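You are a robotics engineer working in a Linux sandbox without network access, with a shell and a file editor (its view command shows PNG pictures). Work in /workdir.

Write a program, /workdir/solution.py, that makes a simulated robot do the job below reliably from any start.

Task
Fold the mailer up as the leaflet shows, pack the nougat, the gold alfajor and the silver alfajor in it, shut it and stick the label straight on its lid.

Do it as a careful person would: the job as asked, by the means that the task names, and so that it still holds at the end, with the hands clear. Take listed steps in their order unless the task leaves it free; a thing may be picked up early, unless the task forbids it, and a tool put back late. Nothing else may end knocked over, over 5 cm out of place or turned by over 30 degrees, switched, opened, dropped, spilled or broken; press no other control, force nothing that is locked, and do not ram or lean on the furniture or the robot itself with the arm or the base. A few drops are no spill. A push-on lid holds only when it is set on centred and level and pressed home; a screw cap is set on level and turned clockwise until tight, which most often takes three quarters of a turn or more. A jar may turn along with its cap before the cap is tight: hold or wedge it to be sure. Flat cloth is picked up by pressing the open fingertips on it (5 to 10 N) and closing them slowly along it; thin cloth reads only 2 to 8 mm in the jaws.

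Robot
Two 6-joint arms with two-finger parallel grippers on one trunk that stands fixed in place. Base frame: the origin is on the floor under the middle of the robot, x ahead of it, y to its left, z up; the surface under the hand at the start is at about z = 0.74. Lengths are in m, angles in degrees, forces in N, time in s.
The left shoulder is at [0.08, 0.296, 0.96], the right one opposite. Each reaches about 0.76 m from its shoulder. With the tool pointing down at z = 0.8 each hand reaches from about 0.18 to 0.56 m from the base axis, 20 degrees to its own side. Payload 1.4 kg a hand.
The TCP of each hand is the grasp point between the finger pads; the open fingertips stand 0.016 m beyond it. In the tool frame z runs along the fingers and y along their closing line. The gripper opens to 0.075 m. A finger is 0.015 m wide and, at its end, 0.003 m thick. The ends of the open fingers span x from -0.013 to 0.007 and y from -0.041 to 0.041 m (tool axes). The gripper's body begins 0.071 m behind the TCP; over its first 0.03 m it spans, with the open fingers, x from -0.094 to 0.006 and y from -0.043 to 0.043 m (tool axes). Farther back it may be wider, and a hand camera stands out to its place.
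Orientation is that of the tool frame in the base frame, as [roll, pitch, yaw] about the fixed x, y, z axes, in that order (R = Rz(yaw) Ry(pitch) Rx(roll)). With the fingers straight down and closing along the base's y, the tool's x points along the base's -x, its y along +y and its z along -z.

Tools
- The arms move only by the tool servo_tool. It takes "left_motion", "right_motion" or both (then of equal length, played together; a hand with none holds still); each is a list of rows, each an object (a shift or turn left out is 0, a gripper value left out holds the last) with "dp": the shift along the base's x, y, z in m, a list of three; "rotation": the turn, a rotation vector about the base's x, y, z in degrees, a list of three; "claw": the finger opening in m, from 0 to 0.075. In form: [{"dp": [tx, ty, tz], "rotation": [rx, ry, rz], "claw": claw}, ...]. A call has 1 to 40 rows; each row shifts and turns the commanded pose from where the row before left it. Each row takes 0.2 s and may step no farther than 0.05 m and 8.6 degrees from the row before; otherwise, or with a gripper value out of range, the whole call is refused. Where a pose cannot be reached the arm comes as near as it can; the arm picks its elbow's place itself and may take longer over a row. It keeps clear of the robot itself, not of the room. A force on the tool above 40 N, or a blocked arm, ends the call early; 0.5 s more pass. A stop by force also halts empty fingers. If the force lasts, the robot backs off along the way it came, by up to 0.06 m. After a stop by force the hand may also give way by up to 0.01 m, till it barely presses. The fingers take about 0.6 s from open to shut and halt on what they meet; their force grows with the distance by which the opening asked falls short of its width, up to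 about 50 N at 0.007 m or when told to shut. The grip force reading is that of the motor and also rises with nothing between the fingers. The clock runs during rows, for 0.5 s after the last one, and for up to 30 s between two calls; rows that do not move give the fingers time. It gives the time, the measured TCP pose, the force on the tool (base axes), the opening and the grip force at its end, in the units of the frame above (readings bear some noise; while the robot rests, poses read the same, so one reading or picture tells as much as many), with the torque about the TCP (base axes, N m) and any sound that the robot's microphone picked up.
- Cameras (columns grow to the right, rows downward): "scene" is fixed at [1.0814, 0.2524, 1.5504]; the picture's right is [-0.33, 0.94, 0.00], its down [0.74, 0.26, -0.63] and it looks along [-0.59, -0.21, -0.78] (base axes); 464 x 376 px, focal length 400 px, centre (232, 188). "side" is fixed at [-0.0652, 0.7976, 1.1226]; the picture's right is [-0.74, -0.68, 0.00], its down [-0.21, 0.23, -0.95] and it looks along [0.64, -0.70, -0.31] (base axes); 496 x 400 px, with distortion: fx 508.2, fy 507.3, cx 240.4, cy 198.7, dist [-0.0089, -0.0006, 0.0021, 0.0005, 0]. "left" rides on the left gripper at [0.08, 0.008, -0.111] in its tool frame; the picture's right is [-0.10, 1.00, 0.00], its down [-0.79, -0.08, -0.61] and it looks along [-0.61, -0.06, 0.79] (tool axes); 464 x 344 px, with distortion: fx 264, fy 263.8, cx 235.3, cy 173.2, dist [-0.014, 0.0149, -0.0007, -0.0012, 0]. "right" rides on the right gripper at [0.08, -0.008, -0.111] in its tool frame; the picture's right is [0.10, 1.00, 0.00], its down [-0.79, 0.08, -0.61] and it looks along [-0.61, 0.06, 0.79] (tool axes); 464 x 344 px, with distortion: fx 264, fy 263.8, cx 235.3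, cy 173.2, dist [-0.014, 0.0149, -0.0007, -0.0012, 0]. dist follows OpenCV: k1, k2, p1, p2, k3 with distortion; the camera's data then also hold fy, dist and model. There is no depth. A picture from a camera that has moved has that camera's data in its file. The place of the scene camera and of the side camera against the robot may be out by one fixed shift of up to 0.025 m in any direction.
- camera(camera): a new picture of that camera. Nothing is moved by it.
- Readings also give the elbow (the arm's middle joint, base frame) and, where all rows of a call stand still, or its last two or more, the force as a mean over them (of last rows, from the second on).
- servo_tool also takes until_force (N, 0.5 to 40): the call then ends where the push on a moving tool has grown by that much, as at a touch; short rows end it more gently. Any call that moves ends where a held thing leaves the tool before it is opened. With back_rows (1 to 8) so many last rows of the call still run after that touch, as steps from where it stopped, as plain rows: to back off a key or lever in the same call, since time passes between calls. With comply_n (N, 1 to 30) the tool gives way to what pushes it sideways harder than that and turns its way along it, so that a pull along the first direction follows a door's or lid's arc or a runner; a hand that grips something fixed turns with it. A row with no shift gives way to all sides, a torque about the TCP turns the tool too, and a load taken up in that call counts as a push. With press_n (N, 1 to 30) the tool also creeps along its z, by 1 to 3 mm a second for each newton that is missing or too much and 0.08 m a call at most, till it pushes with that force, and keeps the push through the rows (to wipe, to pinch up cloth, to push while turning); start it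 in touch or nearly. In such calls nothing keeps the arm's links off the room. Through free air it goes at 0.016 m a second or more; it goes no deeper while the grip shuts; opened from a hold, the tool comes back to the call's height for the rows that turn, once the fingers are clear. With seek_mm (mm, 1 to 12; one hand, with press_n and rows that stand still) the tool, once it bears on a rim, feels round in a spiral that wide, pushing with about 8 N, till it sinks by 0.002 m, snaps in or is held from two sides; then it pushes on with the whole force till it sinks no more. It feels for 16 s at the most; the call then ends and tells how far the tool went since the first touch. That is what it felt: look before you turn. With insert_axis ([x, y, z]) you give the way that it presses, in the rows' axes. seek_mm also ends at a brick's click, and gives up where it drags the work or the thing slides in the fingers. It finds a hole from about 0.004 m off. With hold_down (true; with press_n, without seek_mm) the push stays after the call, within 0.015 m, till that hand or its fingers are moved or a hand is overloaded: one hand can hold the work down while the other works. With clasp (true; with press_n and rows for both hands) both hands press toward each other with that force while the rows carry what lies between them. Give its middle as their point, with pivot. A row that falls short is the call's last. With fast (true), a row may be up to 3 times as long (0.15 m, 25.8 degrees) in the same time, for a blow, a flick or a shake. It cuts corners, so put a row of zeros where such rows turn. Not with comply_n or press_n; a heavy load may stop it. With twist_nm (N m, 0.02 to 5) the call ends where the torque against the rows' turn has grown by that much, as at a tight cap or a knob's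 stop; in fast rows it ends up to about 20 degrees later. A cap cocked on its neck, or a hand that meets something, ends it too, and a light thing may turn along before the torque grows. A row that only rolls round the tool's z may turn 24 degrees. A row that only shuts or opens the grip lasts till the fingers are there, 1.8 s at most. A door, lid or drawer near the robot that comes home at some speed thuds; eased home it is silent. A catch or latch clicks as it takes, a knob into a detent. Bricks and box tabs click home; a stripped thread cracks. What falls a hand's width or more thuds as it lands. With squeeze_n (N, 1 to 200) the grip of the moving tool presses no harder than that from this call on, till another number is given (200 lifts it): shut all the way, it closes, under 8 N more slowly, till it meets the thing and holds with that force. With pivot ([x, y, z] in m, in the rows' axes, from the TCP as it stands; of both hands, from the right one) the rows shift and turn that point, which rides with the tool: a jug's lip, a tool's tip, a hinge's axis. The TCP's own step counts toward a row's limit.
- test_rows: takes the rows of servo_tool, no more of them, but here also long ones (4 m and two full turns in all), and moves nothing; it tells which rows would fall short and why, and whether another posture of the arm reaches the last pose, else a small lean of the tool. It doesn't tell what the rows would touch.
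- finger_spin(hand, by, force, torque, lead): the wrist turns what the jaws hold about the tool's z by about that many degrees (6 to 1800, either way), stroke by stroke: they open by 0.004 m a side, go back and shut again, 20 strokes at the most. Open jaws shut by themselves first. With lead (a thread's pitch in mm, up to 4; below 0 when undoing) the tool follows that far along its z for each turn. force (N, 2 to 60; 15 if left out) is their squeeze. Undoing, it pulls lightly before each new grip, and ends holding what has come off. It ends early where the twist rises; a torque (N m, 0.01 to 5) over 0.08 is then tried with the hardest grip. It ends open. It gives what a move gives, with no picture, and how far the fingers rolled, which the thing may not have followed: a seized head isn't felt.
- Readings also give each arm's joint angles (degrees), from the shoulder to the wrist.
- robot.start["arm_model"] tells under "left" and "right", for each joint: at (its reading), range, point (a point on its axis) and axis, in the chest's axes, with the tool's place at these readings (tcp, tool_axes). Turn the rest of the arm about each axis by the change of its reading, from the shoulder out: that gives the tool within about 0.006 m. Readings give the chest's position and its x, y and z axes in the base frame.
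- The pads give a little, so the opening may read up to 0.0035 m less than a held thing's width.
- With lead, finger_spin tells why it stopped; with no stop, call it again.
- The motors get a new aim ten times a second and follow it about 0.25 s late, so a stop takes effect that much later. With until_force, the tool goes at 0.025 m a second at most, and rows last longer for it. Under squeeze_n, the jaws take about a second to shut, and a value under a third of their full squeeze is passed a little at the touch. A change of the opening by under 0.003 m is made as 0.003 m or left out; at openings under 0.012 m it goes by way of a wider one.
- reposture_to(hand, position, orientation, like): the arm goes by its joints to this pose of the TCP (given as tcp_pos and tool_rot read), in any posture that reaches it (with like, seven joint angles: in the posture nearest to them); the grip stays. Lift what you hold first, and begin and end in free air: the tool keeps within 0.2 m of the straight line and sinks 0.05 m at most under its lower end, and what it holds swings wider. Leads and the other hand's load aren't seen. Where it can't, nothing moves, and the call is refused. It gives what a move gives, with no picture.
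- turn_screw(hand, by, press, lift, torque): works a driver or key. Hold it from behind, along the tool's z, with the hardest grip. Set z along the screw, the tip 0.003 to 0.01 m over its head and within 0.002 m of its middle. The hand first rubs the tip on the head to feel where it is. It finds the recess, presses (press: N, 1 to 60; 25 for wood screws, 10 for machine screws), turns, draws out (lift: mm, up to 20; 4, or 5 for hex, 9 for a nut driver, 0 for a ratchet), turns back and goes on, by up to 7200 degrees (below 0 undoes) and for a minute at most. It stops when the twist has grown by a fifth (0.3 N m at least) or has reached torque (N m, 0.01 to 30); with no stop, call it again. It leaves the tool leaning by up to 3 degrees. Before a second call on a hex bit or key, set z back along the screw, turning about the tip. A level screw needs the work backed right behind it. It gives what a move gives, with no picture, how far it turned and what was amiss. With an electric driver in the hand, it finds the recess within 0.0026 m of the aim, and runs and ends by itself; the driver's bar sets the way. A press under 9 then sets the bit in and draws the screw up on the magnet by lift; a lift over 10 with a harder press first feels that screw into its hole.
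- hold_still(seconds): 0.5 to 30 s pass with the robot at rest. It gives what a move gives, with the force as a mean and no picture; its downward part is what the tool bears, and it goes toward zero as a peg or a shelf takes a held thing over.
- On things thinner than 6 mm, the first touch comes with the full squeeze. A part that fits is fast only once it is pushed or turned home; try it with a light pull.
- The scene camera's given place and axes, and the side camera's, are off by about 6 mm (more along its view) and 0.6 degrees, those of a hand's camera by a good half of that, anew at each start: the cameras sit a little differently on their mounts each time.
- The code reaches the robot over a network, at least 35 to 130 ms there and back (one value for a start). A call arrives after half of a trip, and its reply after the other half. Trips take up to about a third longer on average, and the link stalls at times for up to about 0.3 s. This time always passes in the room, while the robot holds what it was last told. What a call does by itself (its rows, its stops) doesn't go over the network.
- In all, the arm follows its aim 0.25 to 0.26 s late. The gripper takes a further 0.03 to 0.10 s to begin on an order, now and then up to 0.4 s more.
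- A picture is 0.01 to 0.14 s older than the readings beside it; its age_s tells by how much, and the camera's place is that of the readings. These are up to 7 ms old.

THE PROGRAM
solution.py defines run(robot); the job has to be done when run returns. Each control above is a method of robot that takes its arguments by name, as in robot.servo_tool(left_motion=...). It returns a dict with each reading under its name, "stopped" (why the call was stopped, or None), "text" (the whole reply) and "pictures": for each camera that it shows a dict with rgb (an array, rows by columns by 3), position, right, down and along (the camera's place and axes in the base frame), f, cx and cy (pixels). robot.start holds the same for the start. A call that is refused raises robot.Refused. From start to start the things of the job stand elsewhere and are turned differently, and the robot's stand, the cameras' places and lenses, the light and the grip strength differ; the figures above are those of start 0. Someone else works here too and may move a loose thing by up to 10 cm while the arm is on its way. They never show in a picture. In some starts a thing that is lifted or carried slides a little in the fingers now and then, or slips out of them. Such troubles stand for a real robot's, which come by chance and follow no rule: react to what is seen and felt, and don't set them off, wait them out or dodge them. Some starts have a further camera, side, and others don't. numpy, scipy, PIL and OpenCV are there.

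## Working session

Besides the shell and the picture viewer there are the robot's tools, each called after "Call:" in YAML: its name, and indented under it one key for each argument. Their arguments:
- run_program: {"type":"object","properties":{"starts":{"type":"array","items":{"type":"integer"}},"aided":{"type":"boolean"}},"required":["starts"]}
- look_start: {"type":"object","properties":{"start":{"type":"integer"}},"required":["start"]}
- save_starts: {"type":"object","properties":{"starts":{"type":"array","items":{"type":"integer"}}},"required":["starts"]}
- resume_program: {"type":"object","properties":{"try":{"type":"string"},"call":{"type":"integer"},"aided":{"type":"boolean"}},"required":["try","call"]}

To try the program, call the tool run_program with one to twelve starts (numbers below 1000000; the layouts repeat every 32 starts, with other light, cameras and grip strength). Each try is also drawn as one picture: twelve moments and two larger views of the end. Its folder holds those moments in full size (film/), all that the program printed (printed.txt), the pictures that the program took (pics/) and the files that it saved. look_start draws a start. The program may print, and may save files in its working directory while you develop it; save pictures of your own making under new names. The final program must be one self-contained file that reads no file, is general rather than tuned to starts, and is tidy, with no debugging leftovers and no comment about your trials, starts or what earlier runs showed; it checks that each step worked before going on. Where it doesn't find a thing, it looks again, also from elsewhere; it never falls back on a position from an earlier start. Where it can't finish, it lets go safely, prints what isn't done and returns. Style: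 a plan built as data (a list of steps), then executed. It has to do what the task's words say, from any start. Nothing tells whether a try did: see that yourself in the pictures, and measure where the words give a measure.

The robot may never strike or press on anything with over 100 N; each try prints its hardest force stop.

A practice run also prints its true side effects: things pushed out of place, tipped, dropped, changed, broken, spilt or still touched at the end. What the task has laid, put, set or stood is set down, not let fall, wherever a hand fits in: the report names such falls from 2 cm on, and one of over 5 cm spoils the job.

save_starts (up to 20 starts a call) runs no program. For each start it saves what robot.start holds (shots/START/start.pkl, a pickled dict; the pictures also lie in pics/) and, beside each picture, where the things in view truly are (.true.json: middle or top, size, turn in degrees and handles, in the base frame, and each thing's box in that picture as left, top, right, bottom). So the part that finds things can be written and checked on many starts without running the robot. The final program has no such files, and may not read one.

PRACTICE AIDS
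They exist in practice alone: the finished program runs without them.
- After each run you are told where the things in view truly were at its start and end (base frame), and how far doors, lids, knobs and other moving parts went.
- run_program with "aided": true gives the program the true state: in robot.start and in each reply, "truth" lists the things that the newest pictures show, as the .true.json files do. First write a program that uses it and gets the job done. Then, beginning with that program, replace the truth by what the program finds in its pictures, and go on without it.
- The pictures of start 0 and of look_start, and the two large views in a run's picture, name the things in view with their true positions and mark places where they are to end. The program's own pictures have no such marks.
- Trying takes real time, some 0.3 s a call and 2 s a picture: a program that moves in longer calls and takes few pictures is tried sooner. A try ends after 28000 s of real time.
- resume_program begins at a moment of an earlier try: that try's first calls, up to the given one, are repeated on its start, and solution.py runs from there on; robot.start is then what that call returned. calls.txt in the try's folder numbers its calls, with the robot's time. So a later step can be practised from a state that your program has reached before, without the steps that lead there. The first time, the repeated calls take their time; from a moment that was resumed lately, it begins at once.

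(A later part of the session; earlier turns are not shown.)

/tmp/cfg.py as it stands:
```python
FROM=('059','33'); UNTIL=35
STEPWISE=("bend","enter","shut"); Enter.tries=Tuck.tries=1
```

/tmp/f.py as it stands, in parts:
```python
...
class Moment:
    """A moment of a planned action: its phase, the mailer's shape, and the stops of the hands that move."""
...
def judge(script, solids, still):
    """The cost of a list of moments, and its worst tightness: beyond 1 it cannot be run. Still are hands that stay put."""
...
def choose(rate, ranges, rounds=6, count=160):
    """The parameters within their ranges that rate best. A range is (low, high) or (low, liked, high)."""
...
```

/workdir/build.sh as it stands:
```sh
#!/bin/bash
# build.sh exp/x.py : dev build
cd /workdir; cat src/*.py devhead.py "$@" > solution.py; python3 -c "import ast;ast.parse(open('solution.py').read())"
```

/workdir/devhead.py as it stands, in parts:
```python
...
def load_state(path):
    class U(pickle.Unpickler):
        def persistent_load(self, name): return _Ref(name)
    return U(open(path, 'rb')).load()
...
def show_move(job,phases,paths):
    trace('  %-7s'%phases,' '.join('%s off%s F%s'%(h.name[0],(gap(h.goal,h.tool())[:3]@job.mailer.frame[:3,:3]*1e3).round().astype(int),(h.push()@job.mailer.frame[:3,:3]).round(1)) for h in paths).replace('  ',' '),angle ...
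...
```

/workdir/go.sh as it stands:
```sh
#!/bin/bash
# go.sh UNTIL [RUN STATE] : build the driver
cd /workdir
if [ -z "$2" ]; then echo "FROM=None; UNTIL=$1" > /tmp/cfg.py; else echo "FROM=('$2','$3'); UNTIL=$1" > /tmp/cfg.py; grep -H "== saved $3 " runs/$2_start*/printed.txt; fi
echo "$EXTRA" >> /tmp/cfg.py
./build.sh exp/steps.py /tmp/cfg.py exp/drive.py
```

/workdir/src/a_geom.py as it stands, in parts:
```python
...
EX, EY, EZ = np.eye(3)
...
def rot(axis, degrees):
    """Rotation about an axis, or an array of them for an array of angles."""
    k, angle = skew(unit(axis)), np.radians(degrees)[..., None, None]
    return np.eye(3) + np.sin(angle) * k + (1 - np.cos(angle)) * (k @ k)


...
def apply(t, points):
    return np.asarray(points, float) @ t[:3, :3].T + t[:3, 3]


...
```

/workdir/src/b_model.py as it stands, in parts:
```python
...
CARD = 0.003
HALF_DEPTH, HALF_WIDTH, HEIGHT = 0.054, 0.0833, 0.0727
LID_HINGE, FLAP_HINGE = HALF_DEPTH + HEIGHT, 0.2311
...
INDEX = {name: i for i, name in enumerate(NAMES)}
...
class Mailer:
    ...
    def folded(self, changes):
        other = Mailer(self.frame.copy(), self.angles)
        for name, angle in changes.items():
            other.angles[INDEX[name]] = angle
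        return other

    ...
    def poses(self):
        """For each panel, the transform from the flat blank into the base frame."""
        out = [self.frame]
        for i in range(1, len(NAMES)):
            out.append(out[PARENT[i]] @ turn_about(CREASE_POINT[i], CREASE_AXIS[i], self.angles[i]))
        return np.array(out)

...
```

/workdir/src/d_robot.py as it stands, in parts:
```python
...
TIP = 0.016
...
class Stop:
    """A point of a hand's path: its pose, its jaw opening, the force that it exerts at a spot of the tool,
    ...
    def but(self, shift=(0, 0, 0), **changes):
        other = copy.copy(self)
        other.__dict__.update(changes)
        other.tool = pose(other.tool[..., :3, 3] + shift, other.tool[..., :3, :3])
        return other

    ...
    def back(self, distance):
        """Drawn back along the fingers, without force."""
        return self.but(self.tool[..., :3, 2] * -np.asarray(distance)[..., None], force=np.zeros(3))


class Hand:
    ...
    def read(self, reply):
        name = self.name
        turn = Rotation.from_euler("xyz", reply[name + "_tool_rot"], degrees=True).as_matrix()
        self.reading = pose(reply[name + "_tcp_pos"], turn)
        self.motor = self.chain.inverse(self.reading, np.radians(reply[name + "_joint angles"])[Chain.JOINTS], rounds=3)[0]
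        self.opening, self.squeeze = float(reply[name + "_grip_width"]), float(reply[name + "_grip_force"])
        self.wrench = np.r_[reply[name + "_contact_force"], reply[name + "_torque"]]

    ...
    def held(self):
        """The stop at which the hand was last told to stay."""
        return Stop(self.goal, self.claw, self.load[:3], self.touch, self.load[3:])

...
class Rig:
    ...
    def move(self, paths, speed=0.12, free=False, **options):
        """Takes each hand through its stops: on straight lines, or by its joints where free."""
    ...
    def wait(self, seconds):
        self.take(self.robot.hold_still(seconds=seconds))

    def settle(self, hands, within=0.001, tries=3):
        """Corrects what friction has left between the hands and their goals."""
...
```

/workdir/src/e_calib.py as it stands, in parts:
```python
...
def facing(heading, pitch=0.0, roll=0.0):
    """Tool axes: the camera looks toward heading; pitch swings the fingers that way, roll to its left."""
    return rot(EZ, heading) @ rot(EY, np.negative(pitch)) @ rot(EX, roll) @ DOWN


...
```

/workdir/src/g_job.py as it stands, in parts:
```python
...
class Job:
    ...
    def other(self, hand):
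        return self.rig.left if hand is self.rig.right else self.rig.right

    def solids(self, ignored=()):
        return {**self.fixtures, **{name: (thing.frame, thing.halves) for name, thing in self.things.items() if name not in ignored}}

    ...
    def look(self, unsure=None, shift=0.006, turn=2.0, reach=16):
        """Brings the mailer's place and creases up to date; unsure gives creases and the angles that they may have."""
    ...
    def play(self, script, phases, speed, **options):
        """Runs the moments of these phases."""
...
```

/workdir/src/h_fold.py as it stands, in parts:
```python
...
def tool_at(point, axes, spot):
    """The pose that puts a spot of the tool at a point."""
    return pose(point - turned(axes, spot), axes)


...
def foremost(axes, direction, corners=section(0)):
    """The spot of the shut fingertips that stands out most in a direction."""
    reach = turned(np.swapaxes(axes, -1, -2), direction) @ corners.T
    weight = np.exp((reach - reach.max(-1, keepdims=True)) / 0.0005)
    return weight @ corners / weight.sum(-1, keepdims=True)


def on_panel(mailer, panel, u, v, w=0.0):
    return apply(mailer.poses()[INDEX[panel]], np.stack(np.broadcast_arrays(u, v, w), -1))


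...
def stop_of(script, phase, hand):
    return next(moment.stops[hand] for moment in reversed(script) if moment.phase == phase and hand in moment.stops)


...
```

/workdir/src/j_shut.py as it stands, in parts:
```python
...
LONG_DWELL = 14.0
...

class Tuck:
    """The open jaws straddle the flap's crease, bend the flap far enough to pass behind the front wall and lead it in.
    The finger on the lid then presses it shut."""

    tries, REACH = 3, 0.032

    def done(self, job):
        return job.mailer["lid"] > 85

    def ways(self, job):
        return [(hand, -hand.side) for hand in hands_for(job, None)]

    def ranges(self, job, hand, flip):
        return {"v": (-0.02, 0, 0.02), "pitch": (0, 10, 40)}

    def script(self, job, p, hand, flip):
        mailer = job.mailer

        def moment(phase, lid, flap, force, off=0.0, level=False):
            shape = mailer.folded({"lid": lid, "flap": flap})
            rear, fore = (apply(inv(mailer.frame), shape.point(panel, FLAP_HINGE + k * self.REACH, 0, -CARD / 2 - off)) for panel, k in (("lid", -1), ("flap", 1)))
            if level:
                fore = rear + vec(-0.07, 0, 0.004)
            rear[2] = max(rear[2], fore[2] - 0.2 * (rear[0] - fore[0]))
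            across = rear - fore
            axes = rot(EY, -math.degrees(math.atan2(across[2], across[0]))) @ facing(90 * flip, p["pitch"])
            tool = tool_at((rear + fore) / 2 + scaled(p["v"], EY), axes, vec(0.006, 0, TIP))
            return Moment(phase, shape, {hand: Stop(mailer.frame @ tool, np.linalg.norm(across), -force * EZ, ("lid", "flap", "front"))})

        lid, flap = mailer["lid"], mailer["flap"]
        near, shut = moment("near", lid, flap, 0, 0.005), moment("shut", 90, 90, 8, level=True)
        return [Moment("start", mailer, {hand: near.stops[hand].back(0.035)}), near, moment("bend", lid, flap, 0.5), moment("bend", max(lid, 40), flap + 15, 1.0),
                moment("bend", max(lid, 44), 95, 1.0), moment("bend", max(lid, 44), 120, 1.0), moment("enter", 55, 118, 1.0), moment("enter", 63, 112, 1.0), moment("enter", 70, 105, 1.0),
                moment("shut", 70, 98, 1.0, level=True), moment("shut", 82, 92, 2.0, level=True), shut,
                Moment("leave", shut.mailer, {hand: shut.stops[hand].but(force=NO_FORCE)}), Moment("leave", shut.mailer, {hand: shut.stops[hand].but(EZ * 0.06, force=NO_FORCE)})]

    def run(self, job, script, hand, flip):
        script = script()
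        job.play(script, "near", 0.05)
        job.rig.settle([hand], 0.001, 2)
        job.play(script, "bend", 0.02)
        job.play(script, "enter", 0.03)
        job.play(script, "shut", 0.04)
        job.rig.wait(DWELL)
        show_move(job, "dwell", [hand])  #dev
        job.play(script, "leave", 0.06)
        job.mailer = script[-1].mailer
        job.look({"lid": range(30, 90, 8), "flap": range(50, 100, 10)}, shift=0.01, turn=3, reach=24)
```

```bash
cd /workdir && sed -n 1,215p src/h_fold.py
```

```text
# ---------------------------------------------------------------- holding the mailer

NO_FORCE = np.zeros(3)
TILT = 10.0


def tool_at(point, axes, spot):
    """The pose that puts a spot of the tool at a point."""
    return pose(point - turned(axes, spot), axes)


def section(height):
    """The corners of the shut fingers' cross section at that height over their tips."""
    heights, *sizes = np.array(FINGER_SECTIONS)[::-1].T
    back, front, thick = (np.interp(TIP - height, heights, size) for size in sizes)
    return np.array(box_corners((back, front), (-thick, thick), (TIP - height,)))


def foremost(axes, direction, corners=section(0)):
    """The spot of the shut fingertips that stands out most in a direction."""
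    reach = turned(np.swapaxes(axes, -1, -2), direction) @ corners.T
    weight = np.exp((reach - reach.max(-1, keepdims=True)) / 0.0005)
    return weight @ corners / weight.sum(-1, keepdims=True)


def on_panel(mailer, panel, u, v, w=0.0):
    return apply(mailer.poses()[INDEX[panel]], np.stack(np.broadcast_arrays(u, v, w), -1))


def scaled(amount, direction):
    return np.asarray(amount)[..., None] * direction


def stop_of(script, phase, hand):
    return next(moment.stops[hand] for moment in reversed(script) if moment.phase == phase and hand in moment.stops)


class Press:
    """Holds a flat panel down with the shut fingertips."""

    def __init__(self, panel, us, vs):
        self.panel, self.us, self.vs = panel, us, vs

    def ranges(self, hand):
        return {"hold u": self.us, "hold v": self.vs, "hold heading": (-140, 140), "hold pitch": (-10, 10, 50), "hold roll": (-35, 0, 35)}

    def script(self, job, p, hand):
        """Where the hand starts, and the moments up to the hold."""
        mailer = job.mailer
        axes = facing(yaw_of(mailer.frame) + p["hold heading"], p["hold pitch"], p["hold roll"])
        point = on_panel(mailer, self.panel, p["hold u"], p["hold v"], CARD / 2)
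        down = Stop(tool_at(point, axes, foremost(axes, -EZ)), 0.0, -10 * EZ)
        return down.but(EZ * 0.04, force=NO_FORCE), [Moment("hold", mailer, {hand: down})]

    def take(self, job, script, hand):
        down = stop_of(script, "hold", hand)
        job.rig.move({hand: down.but(EZ * 0.006, force=NO_FORCE)}, 0.08)
        job.rig.move({hand: [down.but(force=NO_FORCE), down]}, 0.03)

    def leave(self, job, script, hand):
        down = stop_of(script, "hold", hand).but(force=NO_FORCE)
        job.rig.move({hand: [down, down.but(EZ * 0.01), down.but(EZ * 0.04)]}, 0.08)


class Slide:
    """Drags the flat blank under the open fingertips until its front wall juts out over the table's edge."""

    tries = 4

    def done(self, job):
        return job.overhang() > 0.018

    def ways(self, job):
        return [(hand,) for hand in sorted(job.rig.hands.values(), key=lambda hand: -hand.side * job.mailer.frame[1, 3])]

    def ranges(self, job, hand):
        return {"heading": (-130, 130), "pitch": (0, 10, 45), "u": (-0.01, 0.02, 0.02)}

    def script(self, job, p, hand):
        mailer, goal = job.mailer, job.place_for_blank()
        axes = facing(yaw_of(mailer.frame) + p["heading"], p["pitch"])
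        down = Stop(tool_at(on_panel(mailer, "base", p["u"], 0, CARD / 2), axes, vec(0.007, 0, TIP)), 0.05, -5 * EZ)
        there = down.carried(goal @ inv(mailer.frame)).but(-EX * 0.012, force=-5 * EZ - 3 * EX)
        return [Moment("start", mailer, {hand: down.but(EZ * 0.04, force=NO_FORCE)}), Moment("down", mailer, {hand: down.but(EZ * 0.005, force=NO_FORCE)}),
                Moment("press", mailer, {hand: down.but(force=NO_FORCE)}), Moment("press", mailer, {hand: down}),
                Moment("drag", mailer, {hand: down.but(-EX * 0.005, force=there.force)}),
                Moment("drag", Mailer(goal), {hand: there}), Moment("up", Mailer(goal), {hand: there.but(force=NO_FORCE)}),
                Moment("up", Mailer(goal), {hand: there.but(EZ * 0.06, force=NO_FORCE)})]

    def run(self, job, script, hand):
        script = script()
        job.play(script, "down", 0.08)
        job.play(script, "press", 0.03)
        job.play(script, "drag", 0.03)
        job.mailer = job.mailer.moved(hand.tool() @ inv(stop_of(script, "press", hand).tool))
        job.mailer.frame = pose((*job.mailer.frame[:2, 3], TABLE + CARD / 2), rot(EZ, yaw_of(job.mailer.frame)))
        job.play(script, "up", 0.08)
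        job.look(shift=0.02, turn=5, reach=40)


# ---------------------------------------------------------------- folding

FULL_FOLD = 141.0
DWELL = 7.0


def set_after(peak):
    """The angle that a crease keeps after it was held at the peak."""
    return 0.63 * (peak - 10)


def outward(panel):
    return np.array(PANELS[panel][2] + (0,), float)


def hands_for(job, name):
    """The named hand, or both with the nearer one first."""
    hands = job.rig.hands
    return [hands[name]] if name else sorted(hands.values(), key=lambda hand: -hand.side * job.mailer.frame[1, 3])


def crease_heading(panel, flip):
    """The heading along a crease of the flat blank, with the panel on the hand's left (flip 1) or right."""
    out = outward(panel)
    return wrap(math.degrees(math.atan2(out[1], out[0])) - 90 * flip)


def flips(job, hand, panel):
    """The flips that the hand's wrist can turn to, the easier one first."""
    turn = {flip: abs(wrap(yaw_of(job.mailer.frame) + crease_heading(panel, flip) - bearing(hand, job.mailer.frame[:3, 3]))) for flip in (1, -1)}
    return sorted((flip for flip in turn if turn[flip] < 130), key=turn.get)


def length_of(panel):
    """How far a panel reaches from its crease, without its tabs."""
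    return (OUTLINES[INDEX[panel]] - CREASE_POINT[INDEX[panel]]).dot(outward(panel)).max() - 0.004 * panel.endswith("inner")


class Pry:
    """Raises a panel off the table with one hand: a fingertip presses at the crease,
    the other finger's pad grips the panel's edge, and the hand rolls over. Part of the bend stays."""

    SQUEEZE, PRESS, tries = 7.0, 12.0, 8

    def __init__(self, panel, hand, along, rolls, enough):
        self.panel, self.hand, self.along, self.rolls, self.enough = panel, hand, along, rolls, enough
        self.slips = 0

    def done(self, job):
        return job.mailer[self.panel] > self.enough

    def ways(self, job):
        return [(hand, flip, roll) for roll in self.rolls for hand in hands_for(job, self.hand) for flip in flips(job, hand, self.panel)]

    def ranges(self, job, *way):
        return {"side": (-1, 1), "along": self.along, "pitch": (-12, 2, 14), "end pitch": (-25, 2, 40)}

    def script(self, job, p, hand, flip, roll):
        mailer, out, i = job.mailer, outward(self.panel), INDEX[self.panel]
        frame, begin = mailer.frame[:3, :3], max(mailer[self.panel], 0)
        reach = length_of(self.panel) * math.cos(math.radians(begin))
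        opening = min(0.075, reach + 0.009)
        spare = float(np.clip(opening - reach, 0.0045, 0.007))
        tilt = math.degrees(CARD / opening) + (1.2, 2.0, 0.6)[self.slips % 3] if begin < 5 else 0.0
        along = p["along"] * (np.sign(p["side"]) if self.panel == "front" else 1)
        pivot = apply(mailer.frame, CREASE_POINT[i] + scaled(along, np.abs(np.cross(out, EZ))) + out * (reach + spare - opening) + EZ * CARD / 2)

        def stop(angle, claw):
            pitch = p["pitch"] + (p["end pitch"] - p["pitch"]) * max(0.0, angle - 12) / (roll - 12)
            axes = frame @ rot(CREASE_AXIS[i], angle - tilt) @ facing(crease_heading(self.panel, flip), pitch)
            tip = np.stack(np.broadcast_arrays(np.clip(pitch * 0.002, -0.007, 0.007), -flip * claw / 2, TIP), -1)
            return Stop(tool_at(pivot, axes, tip), claw, -self.PRESS * EZ, ("all", "table"), tip)

        down, left = stop(0, opening), mailer.folded({self.panel: set_after(begin + roll)})
        off = stop(roll, opening).but(force=NO_FORCE)
        wide = stop(0, min(0.075, opening + 0.014 * (begin > 12))).but(force=NO_FORCE)
        return [Moment("start", mailer, {hand: wide.but(EZ * 0.045, touch=(self.panel,))}), Moment("near", mailer, {hand: wide.but(EZ * 0.007)}),
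                Moment("press", mailer, {hand: down.but(force=NO_FORCE)}), Moment("press", mailer, {hand: down}),
                *(Moment("roll", mailer.folded({self.panel: begin + angle}), {hand: stop(angle, opening - spare - 0.002)}) for angle in np.linspace(0, roll, 6)[1:]),
                Moment("leave", left, {hand: off}), Moment("leave", left, {hand: off.but(EZ * 0.012)}),
                Moment("leave", left, {hand: stop(roll / 2, opening).but(EZ * 0.05, force=NO_FORCE)})]

    def run(self, job, script, hand, flip, roll):
        script, rig = script(), job.rig
        opening = stop_of(script, "press", hand).claw
        empty = opening - 0.021
        job.play(script, "near", 0.08)
        rig.settle([hand], 0.001, 2)
        job.play(script, "press", 0.03)
        rig.grip(hand, empty, squeeze_n=self.SQUEEZE)
        trace("  opening", hand.opening, opening)  #dev
        self.slips += 1
        if hand.opening > empty + 0.003:
            job.play(script, "roll", 0.08, jaws=False)
            if hand.opening > empty + 0.003:
                rig.wait(4.0)
                job.mailer, self.slips = script[-1].mailer, self.slips - 1
            trace("  opening", hand.opening)  #dev
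            rig.grip(hand, opening, squeeze_n=200)
            job.play(script, "leave", 0.1)
        else:
            rig.move({hand: [hand.held().but(force=NO_FORCE), script[0].stops[hand]]}, 0.08, squeeze_n=200)
        job.look({self.panel: range(0, 50, 8)}, shift=0.01)


def pinching(shape, panel, u, v, aim, flip):
    """The tool's pose with the fingers on either face of a panel. Their tips are at (u, v) of the blank, and they point along aim in it."""
    axes = rot(EZ, aim) @ np.array([flip * EY, flip * EZ, EX]).T
    return shape.poses()[INDEX[panel]] @ tool_at(np.stack(np.broadcast_arrays(u, v, 0.0), -1), axes, EZ * TIP)


def shapes_between(one, other, step=22.0):
    count = max(1, math.ceil(np.abs(other.angles - one.angles).sum() / step))
```

```bash
cd /workdir && python3 - <<'E'
s=open('src/j_shut.py').read()
s=s[:s.index('class Tuck:')]+'''class Tuck:
    """One hand holds the lid half down. A finger of the other sweeps the flap's edge inward and dips in behind the front wall,
    where it serves as a shoehorn while the first hand shuts the lid."""

    tries, OPENING = 3, 0.04
    # phase, lid, flap, the fingertip's place before and above the front wall's top, its tilt, the pushes on flap and lid
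    COURSE = [("hold", 50, 45, 0.062, 0.025, 0, 0, 0.8), ("sweep", 50, 45, 0.046, 0.025, 0, 0, 0.9), ("sweep", 50, 68, 0.034, 0.012, 3, 1.6, 1.4),
              ("sweep", 46, 86, 0.015, 0.008, 17, 2.8, 2.4), ("sweep", 43, 100, -0.001, 0.008, 27, 3.6, 3.4), ("sweep", 43, 113, -0.014, 0.008, 34, 4.0, 3.8),
              ("dip", 43, 105, -0.012, -0.009, 34, 3.8, 3.8), ("enter", 56, 112, -0.012, -0.009, 34, 3.6, 3.5), ("enter", 70, 112, -0.012, -0.009, 34, 3.0, 2.5),
              ("out", 70, 104, -0.005, 0.002, 34, 0, 2.5), ("out", 70, 100, 0.025, 0.035, 30, 0, 2.5)]

    def done(self, job):
        return job.mailer["lid"] > 85

    def ways(self, job):
        return [(hand, sense * hand.side) for sense in (-1, 1) for hand in job.rig.hands.values()]

    def ranges(self, job, guide, flip):
        side = guide.side
        return {"v": sorted((side * 0.022, side * 0.036)), "lean": (-40, 0, 40), "press u": (0.19, 0.2, 0.21), "press v": sorted((-side * 0.04, 0, side * 0.03)),
                "heading": (-130, 130), "pitch": (-20, 0, 50), "roll": (-50, 0, 50)}

    def script(self, job, p, guide, flip):
        mailer, presser = job.mailer, job.other(guide)
        frame = mailer.frame[:3, :3]
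        axes = frame @ facing(p["heading"], p["pitch"], p["roll"])
        spot = np.stack(np.broadcast_arrays(np.clip(p["lean"] * 0.002, -0.007, 0.007), -flip * (self.OPENING / 2 + 0.003), TIP), -1)

        def press(lid, force, off=0.0):
            shape = mailer.folded({"lid": lid})
            inward = shape.poses()[INDEX["lid"], :3, 2]
            return Stop(tool_at(on_panel(shape, "lid", p["press u"], p["press v"], -CARD / 2 - off), axes, foremost(axes, inward)), 0.0, force * inward, ("lid",))

        def lead(out, up, tilt, force):
            point = apply(mailer.frame, np.stack(np.broadcast_arrays(-HALF_DEPTH - out, p["v"], HEIGHT + up), -1))
            tool = tool_at(point, frame @ rot(EY, -tilt) @ facing(90 * flip, p["lean"]), spot)
            return Stop(tool, self.OPENING, force * frame @ rot(EY, 9 - tilt) @ EX, ("flap", "front"))

        course = [Moment(phase, mailer.folded({"lid": lid, "flap": max(flap, mailer["flap"])}), {guide: lead(out, up, tilt, push), presser: press(lid, hold)})
                  for phase, lid, flap, out, up, tilt, push, hold in self.COURSE]
        half, shut = (mailer.folded({"lid": lid, "flap": 90}) for lid in (82, 90))
        return [Moment("start", mailer, {guide: course[0].stops[guide].but(-frame[:, 0] * 0.01), presser: press(mailer["lid"], 0, 0.03)}),
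                Moment("hold", mailer, {presser: press(mailer["lid"], 0, 0.003)}), *course,
                Moment("shut", half, {presser: press(82, 3)}), Moment("shut", shut, {presser: press(90, 10)}),
                Moment("leave", shut, {presser: press(90, 0)}), Moment("leave", shut, {presser: press(90, 0, 0.05)})]

    def run(self, job, script, guide, flip):
        script, hands = script(), list(job.rig.hands.values())
        job.play(script, "hold", 0.05)
        job.rig.settle(hands, 0.002, 2)
        job.play(script, "sweep", 0.03)
        job.rig.settle(hands, 0.002, 3)
        show_move(job, "settled", hands)  #dev
        job.play(script, "dip", 0.02)
        job.rig.settle([guide], 0.003, 2)
        job.play(script, "enter", 0.03)
        job.play(script, "out", 0.05)
        job.play(script, "shut", 0.04)
        job.rig.wait(LONG_DWELL)
        show_move(job, "dwell", hands)  #dev
        job.play(script, "leave", 0.06)
        job.mailer = script[-1].mailer
        job.look({"lid": range(30, 90, 8), "flap": range(40, 100, 10)}, shift=0.01, turn=3, reach=24)
'''
open('src/j_shut.py','w').write(s)
E
cat exp/s2.py; cat exp/offline.py | head -60
```

```text
exec(open('/workdir/exp/offline.py').read().split("if __name__")[0])
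d=load_state('/workdir/runs/059_start14/state_33.pkl'); job=d['obj']
for m in Enter().script(job,{'aim':115})[::3]:
    s=m.stops[job.rig.left]; print(m.phase,[apply(inv(job.mailer.frame)@s.tool,(0.007,k*s.claw/2,TIP)) for k in (1,-1)])
dry2(job,[Enter(),Tuck()])
exec(open('/workdir/dev.py').read()); exec(open('/workdir/exp/steps.py').read())
def fake_job(s,x=0.39):
    st=start_of(s); T=truth_of(s)
    class R: start=st; Refused=Exception
    rig=Rig(R()); job=Job(rig); job.mailer=Mailer(true_pose(T['mailer'])); true_fixtures(job,T)
    if x: job.mailer.frame[0,3]=x
    return job
def dry(job,first,last,STEPS=None):
    out=[]
    for k,a in enumerate((STEPS or steps_of(job))[:last]):
        if k==0: continue
        if isinstance(a,Release): job.kept.remove(job.rig.hands[a.side]); continue
        if k<first and isinstance(a,(Pry,Carry)) and not getattr(a,'keep',0):
            job.mailer=job.mailer.folded({a.panel:a.enough+4}) if isinstance(a,Pry) else a.rest(job.mailer); continue
        w=0
        for n in range(3):
            worst,p,way=job.plan(a); sc=a.script(job,p,*way); w=max(w,worst)
            for m in sc:
                if m.phase=='later': continue
                job.mailer=m.mailer
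                for h,st in m.stops.items(): h.motor=h.solve(st.tool)[0]; h.goal=st.tool; h.claw=float(st.claw); h.load=st.load(); h.touch=st.touch
            if getattr(a,'keep',0) or isinstance(a,(Keep,Hold)): job.kept.append(way[0])
            if a.done(job): break
        out.append((k,w,way[0].name[0]))
    return out
def dry2(job,acts):
    class R: n=0
    if job.rig.robot is None: job.rig.robot=R()
    for a in acts:
        if isinstance(a,Release): job.kept.remove(job.rig.hands[a.side]); continue
        worst,p,way=job.plan(a)
        for m in a.script(job,p,*way):
            if m.phase=='later': continue
            job.mailer=m.mailer
            for h,st in m.stops.items(): h.motor=h.solve(st.tool)[0]-h.offset; h.goal=st.tool; h.claw=float(st.claw); h.load=st.load(); h.touch=st.touch
        if getattr(a,'keep',0) or isinstance(a,(Keep,Hold)): job.kept.append(way[0])
if __name__=='__main__':
  first,last=map(int,sys.argv[1].split(':'))
  for s in map(int,sys.argv[2:]):
    job=fake_job(s); print('start',s,job.mailer.frame[:2,3],round(yaw_of(job.mailer.frame)))
    dry(job,first,last)
```

```bash
cd /workdir && ./build.sh && cat > exp/s2.py <<'E'
exec(open('/workdir/exp/offline.py').read().split("if __name__")[0])
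d=load_state('/workdir/runs/062_start14/state_34.pkl'); job=d['obj']
class R: n=0
job.rig.robot=R()
a=Tuck()
for way in a.ways(job):
    cost,worst,p=choose(lambda p: judge(a.script(job,p,*way),job.solids(),job.kept),a.ranges(job,*way))
    print(way[0].name,way[1],round(cost,2),round(worst,2),{k:round(v,3) for k,v in p.items()})
    judge.verbose=max(0.6,worst-0.05); judge(a.script(job,p,*way),job.solids(),job.kept); judge.verbose=False
E
python3 exp/s2.py
```

```text
left -1 1.05 0.53 {'v': np.float64(0.035), 'lean': np.float64(21.664), 'press u': np.float64(0.199), 'press v': np.float64(-0.01), 'heading': np.float64(4.439), 'pitch': np.float64(-0.453), 'roll': np.float64(33.963)}
right 1 1.04 0.53 {'v': np.float64(-0.036), 'lean': np.float64(20.478), 'press u': np.float64(0.199), 'press v': np.float64(0.009), 'heading': np.float64(-6.848), 'pitch': np.float64(1.091), 'roll': np.float64(-32.826)}
left 1 57.56 2.87 {'v': np.float64(0.036), 'lean': np.float64(-40.0), 'press u': np.float64(0.199), 'press v': np.float64(-0.012), 'heading': np.float64(106.628), 'pitch': np.float64(25.152), 'roll': np.float64(-2.704)}
  key start ['left', 'right'] [(2.87, 5), (0.0, 0), (0.0, 0), (0.0, 0), (0.0, 0), (0.0, 0), (0.0, 0)] []
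right -1 24.46 1.96 {'v': np.float64(-0.033), 'lean': np.float64(-40.0), 'press u': np.float64(0.199), 'press v': np.float64(0.005), 'heading': np.float64(3.299), 'pitch': np.float64(5.093), 'roll': np.float64(-21.779)}
  key start ['right', 'left'] [(1.96, 5), (0.0, 0), (0.0, 0), (0.0, 0), (0.0, 0), (0.0, 0), (0.0, 0)] []
```

```bash
cd /workdir && python3 - <<'E'
s=open('src/j_shut.py').read()
s=s.replace("return [(hand, sense * hand.side) for sense in (-1, 1) for hand in job.rig.hands.values()]","return [(hand, -hand.side) for hand in job.rig.hands.values()]")
open('src/j_shut.py','w').write(s)
E
EXTRA='STEPWISE=("sweep","enter","out","shut"); Enter.tries=Tuck.tries=1' ./go.sh 35 062 34
```

```text
runs/062_start14/printed.txt:== saved 34 call 485 sim 1042 real 86 {'servo_tool': [6, 36, 0, 1028], 'camera': [6, 5, 6, 0], 'hold_still': [1, 17, 0, 15]}
```

Call:
resume_program:
  try: "062_start14"
  call: 485
  aided: true

```text
start 14: the program ran to its end; ended at 1117 s after 30 calls; force stops 0; side effects: sb box flap is still touched; picture: runs/063_start14/film.png
truly, at the start (base frame, m): mailer middle [0.456, 0.097, 0.741], turned -85.0 degrees; nougat middle [0.643, 0.29, 0.748], turned -30.0 degrees; mailer inside top [0.46, 0.097, 0.743], turned -85.0 degrees; gold alfajor middle [0.465, -0.243, 0.749], turned -52.0 degrees; silver alfajor middle [0.514, -0.333, 0.749], turned 104.0 degrees; label middle [0.549, -0.16, 0.815], turned -93.0 degrees; mailer front wall middle [0.366, 0.089, 0.741], turned to -0.0 degrees (shut 90.0, open 0.0); mailer left front ear middle [0.358, 0.193, 0.741], turned to -0.0 degrees (shut 90.0, open 0.0); mailer right inner wall middle [0.473, -0.102, 0.741], turned to 0.0 degrees (shut 90.0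, open 0.0); mailer left outer wall middle [0.445, 0.216, 0.741], turned to -0.0 degrees (shut 90.0, open 0.0); mailer right front ear middle [0.376, -0.015, 0.741], turned to -0.0 degrees (shut 90.0, open 0.0); mailer right wall top middle [0.469, -0.063, 0.741], turned to 0.0 degrees (shut 90.0, open 0.0); mailer left wall top middle [0.442, 0.256, 0.741], turned to 0.0 degrees (shut 90.0, open 0.0); mailer right outer wall middle [0.466, -0.023, 0.741], turned to -0.0 degrees (shut 90.0, open 0.0); mailer left inner wall middle [0.439, 0.295, 0.741], turned to 0.0 degrees (shut 90.0, open 0.0); label feeder middle [0.59, -0.163, 0.777], turned -93.0 degrees
truly, at the end (base frame, m): mailer middle [0.359, -0.01, 0.742], turned -104.0 degrees; nougat middle [0.352, -0.055, 0.751], turned -16.0 degrees; mailer inside top [0.363, -0.011, 0.743], turned -104.0 degrees; gold alfajor middle [0.357, 0.01, 0.752], turned -99.0 degrees; silver alfajor middle [0.359, 0.009, 0.77], turned 80.0 degrees; label middle [0.549, -0.16, 0.815], turned -93.0 degrees; mailer lid middle [0.398, -0.019, 0.865], turned to 17.2 degrees (shut 90.0, open 0.0); mailer tuck flap middle [0.351, -0.008, 0.909], turned to 82.8 degrees (shut 90.0, open 0.0); mailer front wall middle [0.307, 0.004, 0.778], turned to 89.5 degrees (shut 90.0, open 0.0); mailer left wall top middle [0.379, 0.068, 0.815], turned to 89.9 degrees (shut 90.0, open 0.0); mailer right lid wing middle [0.354, -0.093, 0.857], turned to 68.8 degrees (shut 90.0, open 0.0); mailer left lid wing middle [0.394, 0.066, 0.857], turned to 69.2 degrees (shut 90.0, open 0.0); mailer left front ear middle [0.35, 0.076, 0.777], turned to 89.5 degrees (shut 90.0, open 0.0); mailer left inner wall middle [0.378, 0.065, 0.779], turned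 to 89.5 degrees (shut 90.0, open 0.0); mailer back wall middle [0.412, -0.023, 0.778], turned to 89.6 degrees (shut 90.0, open 0.0); mailer left outer wall middle [0.38, 0.071, 0.778], turned to 89.6 degrees (shut 90.0, open 0.0)
truly, parts that move: mailer front wall turns from 90 (shut) to 0 (open) degrees: -0 at the start, -0 to 91 on the way, 89.5 at the end; mailer left front ear turns from 90 (shut) to 0 (open) degrees: -0 at the start, -0 to 89.5 on the way, 89.5 at the end; mailer right inner wall turns from 90 (shut) to 0 (open) degrees: 0 at the start, 0 to 90.9 on the way, 90.9 at the end; mailer left outer wall turns from 90 (shut) to 0 (open) degrees: -0 at the start, -0 to 89.6 on the way, 89.6 at the end; mailer right front ear turns from 90 (shut) to 0 (open) degrees: -0 at the start, -0 to -0 on the way, -0 at the end; mailer right wall top turns from 90 (shut) to 0 (open) degrees: 0 at the start, 0 to 88.7 on the way, 88.5 at the end; mailer left wall top turns from 90 (shut) to 0 (open) degrees: 0 at the start, 0 to 90.1 on the way, 89.9 at the end; mailer right outer wall turns from 90 (shut) to 0 (open) degrees: -0 at the start, -0 to 89.6 on the way, 89.6 at the end
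PLAN Tuck  ['left', -1] cost 1.05 worst 0.53 1 v=0.0345 lean=21.7 press u=0.199 press v=-0.00966 heading=4.44 pitch=-0.453 roll=34 call 485
  look [(283, 294), (93, 141), (159, 176)] err -0.8 -0.7 0.2 lid 34/34 flap 45/45 Llidw 84/88 Rt 86/89 Rlidw 85/88
  hold    r off[ 2 -2 3] F[-1.3 0.7 -2. ] l off[-1 1 2] F[ 0.4 -0.5 -1.4] Llidw88 lid44 Rlidw88 flap45 M[0.428, -0.007, 0.741] -1
  sweep   l off[-2 1 1] F[ 0.6 -0.2 -1.2] r off[-3 -2 -4] F[-0.6 -0.2 -0.6] Llidw88 lid52 Rlidw88 flap46 M[0.428, -0.007, 0.741] -1
  sweep   l off[-3 3 0] F[ 2.6 -0.8 -0.9] r off[-1 0 -1] F[-0.7 0. -1.1] Llidw88 lid48 Rlidw88 flap66 M[0.428, -0.007, 0.741] -2
  sweep   l off[2 6 1] F[ 3.5 -1.7 -1.3] r off[-1 -1 -1] F[-1.6 0.3 -1.8] Llidw88 lid46 Rlidw88 flap74 M[0.434, -0.008, 0.741] -6
  sweep   l off[1 7 2] F[ 4.4 -1.8 -0.5] r off[-2 -1 1] F[-2.5 0.3 -3.1] Llidw88 lid43 Rlidw88 flap84 M[0.436, -0.008, 0.741] -7
  sweep   l off[1 7 2] F[ 5.2 -1.8 -0.2] r off[4 0 1] F[-3.6 -0.2 -3. ] Llidw88 lid40 Rlidw88 flap93 M[0.436, -0.009, 0.741] -7
  settled l off[-2 2 -1] F[ 3.3 -1.5 -2.3] r off[5 0 1] F[-1.9 -0.1 -1.3] Llidw88 lid42 Rlidw88 flap92 M[0.436, -0.012, 0.741] -7
  dip     l off[ 6 3 12] F[ 7.4 -3.2 -4.5] r off[3 0 1] F[-3.4 0. -3.2] Llidw88 lid42 Rlidw88 flap95 M[0.437, -0.012, 0.741] -8
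  enter   l off[ 7 2 12] F[ 6.8 -3.1 -4.5] r off[16 -1 9] F[-4.5 1. -5.5] Llidw88 lid42 Rlidw88 flap95 M[0.437, -0.013, 0.741] -8
  enter   l off[ 6 2 12] F[ 6.5 -3.1 -5.1] r off[30 2 18] F[-5.2 1.1 -6.6] Llidw88 lid42 Rlidw88 flap95 M[0.437, -0.013, 0.741] -8
  out     l off[-2 4 1] F[ 3.1 -2. -3.7] r off[24 0 10] F[-4.9 0.5 -5.3] Llidw88 lid44 Rlidw88 flap92 M[0.426, -0.012, 0.741] -8
  out     l off[-7 5 -5] F[ 1.8 -0.3 -0.4] r off[14 -2 5] F[-2.9 1.1 -4. ] Llidw88 lid42 Rlidw88 flap65 M[0.408, -0.014, 0.741] -10
  shut    r off[18 -2 2] F[-3.1 0.3 -4.2] Llidw88 lid35 Rlidw88 flap82 M[0.388, -0.013, 0.742] -10
  shut    r off[ 6 -17 -19] F[-2.1 1.2 -6.6] Llidw84 lid21 Rlidw84 flap105 M[0.358, -0.011, 0.741] -15
  dwell   l off[-11  2 -3] F[ 4.4 -1.1 -2.6] r off[ 5 -17 -19] F[-2.3 1.1 -6. ] Llidw81 lid19 Rlidw82 flap105 M[0.357, -0.012, 0.741] -14
  leave   r off[-1 -1 3] F[-0.2 0.7 -1.2] Llidw69 lid17 Rlidw69 flap83 M[0.359, -0.01, 0.742] -14
  look [(44, 181), (21, 139), (17, 178)] err 47.9 -10.3 6.9 lid 40/17 flap 39/83 Llidw 84/69 Rt 86/? Rlidw 85/69
UNFINISHED 34 not done
```

```bash
cd /workdir && python3 - <<'E'
s=open('src/j_shut.py').read()
s=s[:s.index('class Tuck:')]+'''class Tuck:
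    """One hand holds the lid half down. A finger of the other sweeps the flap's edge inward and dips in behind the front wall,
    where it serves as a shoehorn while the first hand shuts the lid. The two pushes balance, so that the box stays put."""

    tries, OPENING = 3, 0.04
    # Phase, lid and flap; the guiding fingertip's place before and above the front wall's top, its tilt and push; where the lid is held and how hard.
    COURSE = [("hold", 50, 45, 0.062, 0.030, 0, 0.0, 0.04, 1.5), ("sweep", 50, 45, 0.045, 0.030, 0, 0.0, 0.04, 1.6),
              ("sweep", 48, 66, 0.032, 0.020, 6, 2.0, 0.04, 3.0), ("sweep", 44, 85, 0.015, 0.012, 15, 3.1, 0.04, 4.4),
              ("sweep", 41, 100, -0.001, 0.008, 21, 3.6, 0.04, 5.0), ("sweep", 41, 116, -0.016, 0.008, 24, 3.7, 0.04, 4.6),
              ("dip", 44, 110, -0.015, -0.010, 24, 3.3, 0.04, 3.8), ("enter", 47, 112, -0.013, -0.010, 24, 3.2, 0.07, 2.6),
              ("enter", 58, 112, -0.013, -0.010, 24, 3.2, 0.07, 3.5), ("enter", 68, 112, -0.013, -0.010, 24, 2.5, 0.07, 2.5),
              ("out", 68, 104, -0.006, 0.004, 26, 0.0, 0.07, 2.5), ("out", 68, 100, 0.025, 0.035, 26, 0.0, 0.07, 2.5)]

    def done(self, job):
        return job.mailer["lid"] > 85

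    def ways(self, job):
        return [(hand, -hand.side) for hand in job.rig.hands.values()]

    def ranges(self, job, guide, flip):
        return {"v": sorted(guide.side * v for v in (-0.02, -0.015, 0.02)), "lean": (-10, 0, 35), "heading": (-130, 130), "pitch": (-20, 0, 50), "roll": (-50, 0, 50)}

    def script(self, job, p, guide, flip):
        mailer, presser = job.mailer, job.other(guide)
        frame = mailer.frame[:3, :3]
        axes = frame @ facing(p["heading"], p["pitch"], p["roll"])
        spot = np.stack(np.broadcast_arrays(np.clip(p["lean"] * 0.002, -0.007, 0.007), -flip * (self.OPENING / 2 + 0.003), TIP), -1)

        def press(lid, reach, force, off=0.0):
            shape = mailer.folded({"lid": lid})
            inward = shape.poses()[INDEX["lid"], :3, 2]
            return Stop(tool_at(on_panel(shape, "lid", LID_HINGE + reach, p["v"], -CARD / 2 - off), axes, foremost(axes, inward)), 0.0, force * inward, ("lid",))

        def lead(out, up, tilt, force):
            point = apply(mailer.frame, np.stack(np.broadcast_arrays(-HALF_DEPTH - out, p["v"], HEIGHT + up), -1))
            tool = tool_at(point, frame @ rot(EY, -tilt) @ facing(90 * flip, p["lean"]), spot)
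            return Stop(tool, self.OPENING, force * frame @ rot(EY, 9 - tilt) @ EX, ("flap", "front"))

        course = [Moment(phase, mailer.folded({"lid": lid, "flap": flap}), {guide: lead(out, up, tilt, push), presser: press(lid, reach, hold)})
                  for phase, lid, flap, out, up, tilt, push, reach, hold in self.COURSE]
        half, shut = (mailer.folded({"lid": lid, "flap": 90}) for lid in (82, 90))
        return [Moment("start", mailer, {guide: course[0].stops[guide].but(-frame[:, 0] * 0.01), presser: press(mailer["lid"], 0.04, 0, 0.03)}),
                Moment("hold", mailer, {presser: press(mailer["lid"], 0.04, 0, 0.003)}), *course,
                Moment("shut", half, {presser: press(82, 0.08, 3)}), Moment("shut", shut, {presser: press(90, 0.085, 10)}),
                Moment("leave", shut, {presser: press(90, 0.085, 0)}), Moment("leave", shut, {presser: press(90, 0.085, 0, 0.05)})]

    def run(self, job, fresh, guide, flip):
        script, rig, hands = fresh(), job.rig, list(job.rig.hands.values())
        job.play(script, "hold", 0.05)
        rig.settle(hands, 0.002, 2)
        job.play(script, "sweep", 0.03)
        rig.settle(hands, 0.002, 3)
        show_move(job, "settled", hands)  #dev
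        job.mailer = job.mailer.folded({"lid": 41, "flap": 112})
        job.look({"lid": range(30, 60, 6), "flap": range(80, 125, 8)}, shift=0.006, turn=3)
        script = fresh()
        rig.move({hand: stop_of(script, "sweep", hand) for hand in hands}, 0.03)
        rig.settle(hands, 0.002, 2)
        show_move(job, "settled", hands)  #dev
        job.play(script, "dip", 0.02)
        rig.settle([guide], 0.003, 2)
        job.play(script, "enter", 0.03)
        job.play(script, "out", 0.05)
        job.mailer = job.mailer.folded({"lid": 68, "flap": 100})
        job.look({"lid": range(40, 80, 8), "flap": range(40, 110, 10)}, shift=0.01, turn=3)
        script = fresh()
        if job.mailer["flap"] > 85 and job.mailer["lid"] > 58:
            job.play(script, "shut", 0.04)
            rig.wait(LONG_DWELL)
            show_move(job, "dwell", hands)  #dev
            job.play(script, "leave", 0.06)
            job.mailer = script[-1].mailer
        else:
            rig.move({job.other(guide): job.other(guide).held().back(0.05)}, 0.08)
        job.look({"lid": range(30, 90, 8), "flap": range(40, 100, 10)}, shift=0.01, turn=3, reach=24)
'''
open('src/j_shut.py','w').write(s)
E
./build.sh; python3 exp/s2.py; EXTRA='STEPWISE=("sweep","enter","out","shut"); Enter.tries=Tuck.tries=1' ./go.sh 35 062 34
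```

```text
left -1 2.83 0.64 {'v': np.float64(0.006), 'lean': np.float64(16.276), 'heading': np.float64(17.468), 'pitch': np.float64(12.192), 'roll': np.float64(50.0)}
  key enter ['left', 'right'] [(0.0, 0), (0.0, 0), (0.0, 0), (0.0, 0), (0.64, 26), (0.0, 0), (0.63, 14)] ['l:lid']
right 1 2.24 0.66 {'v': np.float64(0.005), 'lean': np.float64(24.001), 'heading': np.float64(-9.051), 'pitch': np.float64(3.914), 'roll': np.float64(-50.0)}
  key enter ['right', 'left'] [(0.0, 0), (0.0, 0), (0.0, 0), (0.0, 0), (0.66, 27), (0.0, 0), (0.44, 15)] ['r:lid']
runs/062_start14/printed.txt:== saved 34 call 485 sim 1042 real 86 {'servo_tool': [6, 36, 0, 1028], 'camera': [6, 5, 6, 0], 'hold_still': [1, 17, 0, 15]}
```

Call:
resume_program:
  try: "062_start14"
  call: 485
  aided: true

```text
start 14: the program ran to its end; ended at 1107 s after 36 calls; force stops 0; side effects: none; picture: runs/064_start14/film.png
truly, at the start (base frame, m): mailer middle [0.456, 0.097, 0.741], turned -85.0 degrees; nougat middle [0.643, 0.29, 0.748], turned -30.0 degrees; mailer inside top [0.46, 0.097, 0.743], turned -85.0 degrees; gold alfajor middle [0.465, -0.243, 0.749], turned -52.0 degrees; silver alfajor middle [0.514, -0.333, 0.749], turned 104.0 degrees; label middle [0.549, -0.16, 0.815], turned -93.0 degrees; mailer front wall middle [0.366, 0.089, 0.741], turned to -0.0 degrees (shut 90.0, open 0.0); mailer left front ear middle [0.358, 0.193, 0.741], turned to -0.0 degrees (shut 90.0, open 0.0); mailer right inner wall middle [0.473, -0.102, 0.741], turned to 0.0 degrees (shut 90.0, open 0.0); mailer left outer wall middle [0.445, 0.216, 0.741], turned to -0.0 degrees (shut 90.0, open 0.0); mailer right front ear middle [0.376, -0.015, 0.741], turned to -0.0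 degrees (shut 90.0, open 0.0); mailer right wall top middle [0.469, -0.063, 0.741], turned to 0.0 degrees (shut 90.0, open 0.0); mailer left wall top middle [0.442, 0.256, 0.741], turned to 0.0 degrees (shut 90.0, open 0.0); mailer right outer wall middle [0.466, -0.023, 0.741], turned to -0.0 degrees (shut 90.0, open 0.0); mailer left inner wall middle [0.439, 0.295, 0.741], turned to 0.0 degrees (shut 90.0, open 0.0); label feeder middle [0.59, -0.163, 0.777], turned -93.0 degrees
truly, at the end (base frame, m): mailer middle [0.368, -0.009, 0.741], turned -86.0 degrees; nougat middle [0.375, -0.054, 0.751], turned 0.0 degrees; mailer inside top [0.372, -0.009, 0.743], turned -86.0 degrees; gold alfajor middle [0.362, 0.008, 0.752], turned -81.0 degrees; silver alfajor middle [0.365, 0.008, 0.77], turned 98.0 degrees; label middle [0.549, -0.16, 0.815], turned -93.0 degrees; mailer lid middle [0.405, -0.007, 0.865], turned to 16.7 degrees (shut 90.0, open 0.0); mailer right lid wing middle [0.387, -0.091, 0.857], turned to 67.7 degrees (shut 90.0, open 0.0); mailer front wall middle [0.313, -0.013, 0.778], turned to 89.3 degrees (shut 90.0, open 0.0); mailer tuck flap middle [0.361, -0.01, 0.93], turned to 44.0 degrees (shut 90.0, open 0.0); mailer left wall top middle [0.363, 0.071, 0.815], turned to 90.0 degrees (shut 90.0, open 0.0); mailer left lid wing middle [0.376, 0.073, 0.856], turned to 68.9 degrees (shut 90.0, open 0.0); mailer right wall top middle [0.373, -0.09, 0.815], turned to 88.6 degrees (shut 90.0, open 0.0); mailer left inner wall middle [0.363, 0.067, 0.779], turned to 89.5 degrees (shut 90.0, open 0.0); mailer left outer wall middle [0.362, 0.074, 0.778], turned to 89.6 degrees (shut 90.0, open 0.0); mailer right inner wall middle [0.373, -0.086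, 0.779], turned to 90.9 degrees (shut 90.0, open 0.0)
truly, parts that move: mailer front wall turns from 90 (shut) to 0 (open) degrees: -0 at the start, -0 to 89.6 on the way, 89.3 at the end; mailer left front ear turns from 90 (shut) to 0 (open) degrees: -0 at the start, -0 to 89.5 on the way, 89.5 at the end; mailer right inner wall turns from 90 (shut) to 0 (open) degrees: 0 at the start, 0 to 90.9 on the way, 90.9 at the end; mailer left outer wall turns from 90 (shut) to 0 (open) degrees: -0 at the start, -0 to 89.6 on the way, 89.6 at the end; mailer right front ear turns from 90 (shut) to 0 (open) degrees: -0 at the start, -0 to 89.5 on the way, 89.5 at the end; mailer right wall top turns from 90 (shut) to 0 (open) degrees: 0 at the start, 0 to 88.7 on the way, 88.6 at the end; mailer left wall top turns from 90 (shut) to 0 (open) degrees: 0 at the start, 0 to 90 on the way, 90 at the end; mailer right outer wall turns from 90 (shut) to 0 (open) degrees: -0 at the start, -0 to 89.6 on the way, 89.6 at the end
PLAN Tuck  ['left', -1] cost 2.83 worst 0.64 1 v=0.00631 lean=16.3 heading=17.5 pitch=12.2 roll=50 call 485
  look [(297, 323), (79, 117), (112, 132)] err -0.6 -1.9 -0.1 lid 33/34 flap 43/45 Llidw 84/88 Rt 86/89 Rlidw 85/88
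  hold    r off[-3 -1 -2] F[-1.1 -0.2 -0.7] l off[-1 1 2] F[ 0.6 -0.3 -1.5] Llidw88 lid34 Rlidw88 flap45 M[0.413, -0.006, 0.741] 1
  sweep   l off[-8 1 1] F[ 1.4 -0.1 -1.2] r off[-2 -2 -1] F[-0.8 0.4 -1.4] Llidw88 lid31 Rlidw88 flap53 M[0.413, -0.006, 0.741] 1
  sweep   l off[2 3 5] F[ 2.4 -1.3 -2.9] r off[ 1 -1 -2] F[-1.7 0.4 -2.3] Llidw84 lid22 Rlidw84 flap70 M[0.413, -0.005, 0.741] 1
  sweep   l off[5 3 6] F[ 3.5 -1.6 -2.7] r off[ 1 1 -3] F[-3. -0.4 -2.7] Llidw81 lid18 Rlidw81 flap80 M[0.413, -0.005, 0.742] 1
  sweep   l off[ 8 2 10] F[ 3.9 -1.4 -2.4] r off[ 0 1 -2] F[-3.8 -0.5 -2.8] Llidw69 lid12 Rlidw69 flap90 M[0.411, -0.007, 0.741] 1
  sweep   l off[18 0 14] F[ 0.8 -0.3 -0.4] r off[-7 -4 -2] F[-1.7 1.7 -3.1] Llidw69 lid17 Rlidw69 flap46 M[0.405, -0.008, 0.741] 1
  settled l off[7 0 5] F[-1.9 -0.2 -1. ] r off[-2 0 2] F[-0.3 1.1 -1.4] Llidw69 lid17 Rlidw68 flap45 M[0.404, -0.008, 0.742] 2
  look [(71, 196), (20, 86), (3, 130)] err 21.8 -2.5 -0.7 lid 26/17 flap 88/45 Llidw 84/69 Rt 86/89 Rlidw 85/68
  settled l off[-1 -1 0] F[ 1.1 -0.4 -0.8] r off[-1 -1 -3] F[ 0.2 0.1 -0.1] Llidw69 lid17 Rlidw68 M[0.388, -0.008, 0.741] 5
  dip     l off[16 -5 16] F[ 1.7 -0.5 -2.6] r off[-11 -2 -9] F[-0.7 0.1 -0.6] lid17 Rlidw68 M[0.388, -0.008, 0.741] 5
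  enter   l off[11 -3 10] F[ 2.1 -0.3 -0.8] r off[-6 -4 -6] F[-0.4 0.9 -0.9] lid17 Rlidw68 flap44 M[0.381, -0.008, 0.741] 5
  enter   l off[12 -3 10] F[ 1.6 -0.1 -0. ] r off[-7 -5 -9] F[-1.  0.6 -2. ] lid16 Rlidw68 M[0.369, -0.009, 0.741] 4
  enter   l off[10 -3 9] F[ 1.3 -0.1 -0.6] r off[ 0 -3 -5] F[-1.  0.5 -1.8] lid16 Rlidw68 M[0.368, -0.009, 0.741] 4
  out     l off[-1 0 4] F[ 1.5 -0.6 -2.3] r off[ 0 -2 -5] F[-1. -0. -1.5] Llidw69 lid17 Rlidw68 M[0.368, -0.009, 0.741] 4
  out     l off[0 2 2] F[ 0.5 -0.5 -1. ] r off[ 0 -2 -5] F[-1. -0.1 -1.4] Llidw69 lid17 Rlidw68 flap44 M[0.368, -0.009, 0.741] 4
  look [(37, 247), (1, 85), (15, 144)] err 62.5 0.2 -2.9 lid 48/17 flap 83/44 Llidw 84/69 Rt 86/89 Rlidw 85/68
  look [(28, 264), (0, 102), (29, 222)] err 55.0 0.6 -0.9 lid 39/17 flap 67/44 Llidw 84/69 Rt 86/89 Rlidw 85/68
UNFINISHED 34 not done
```

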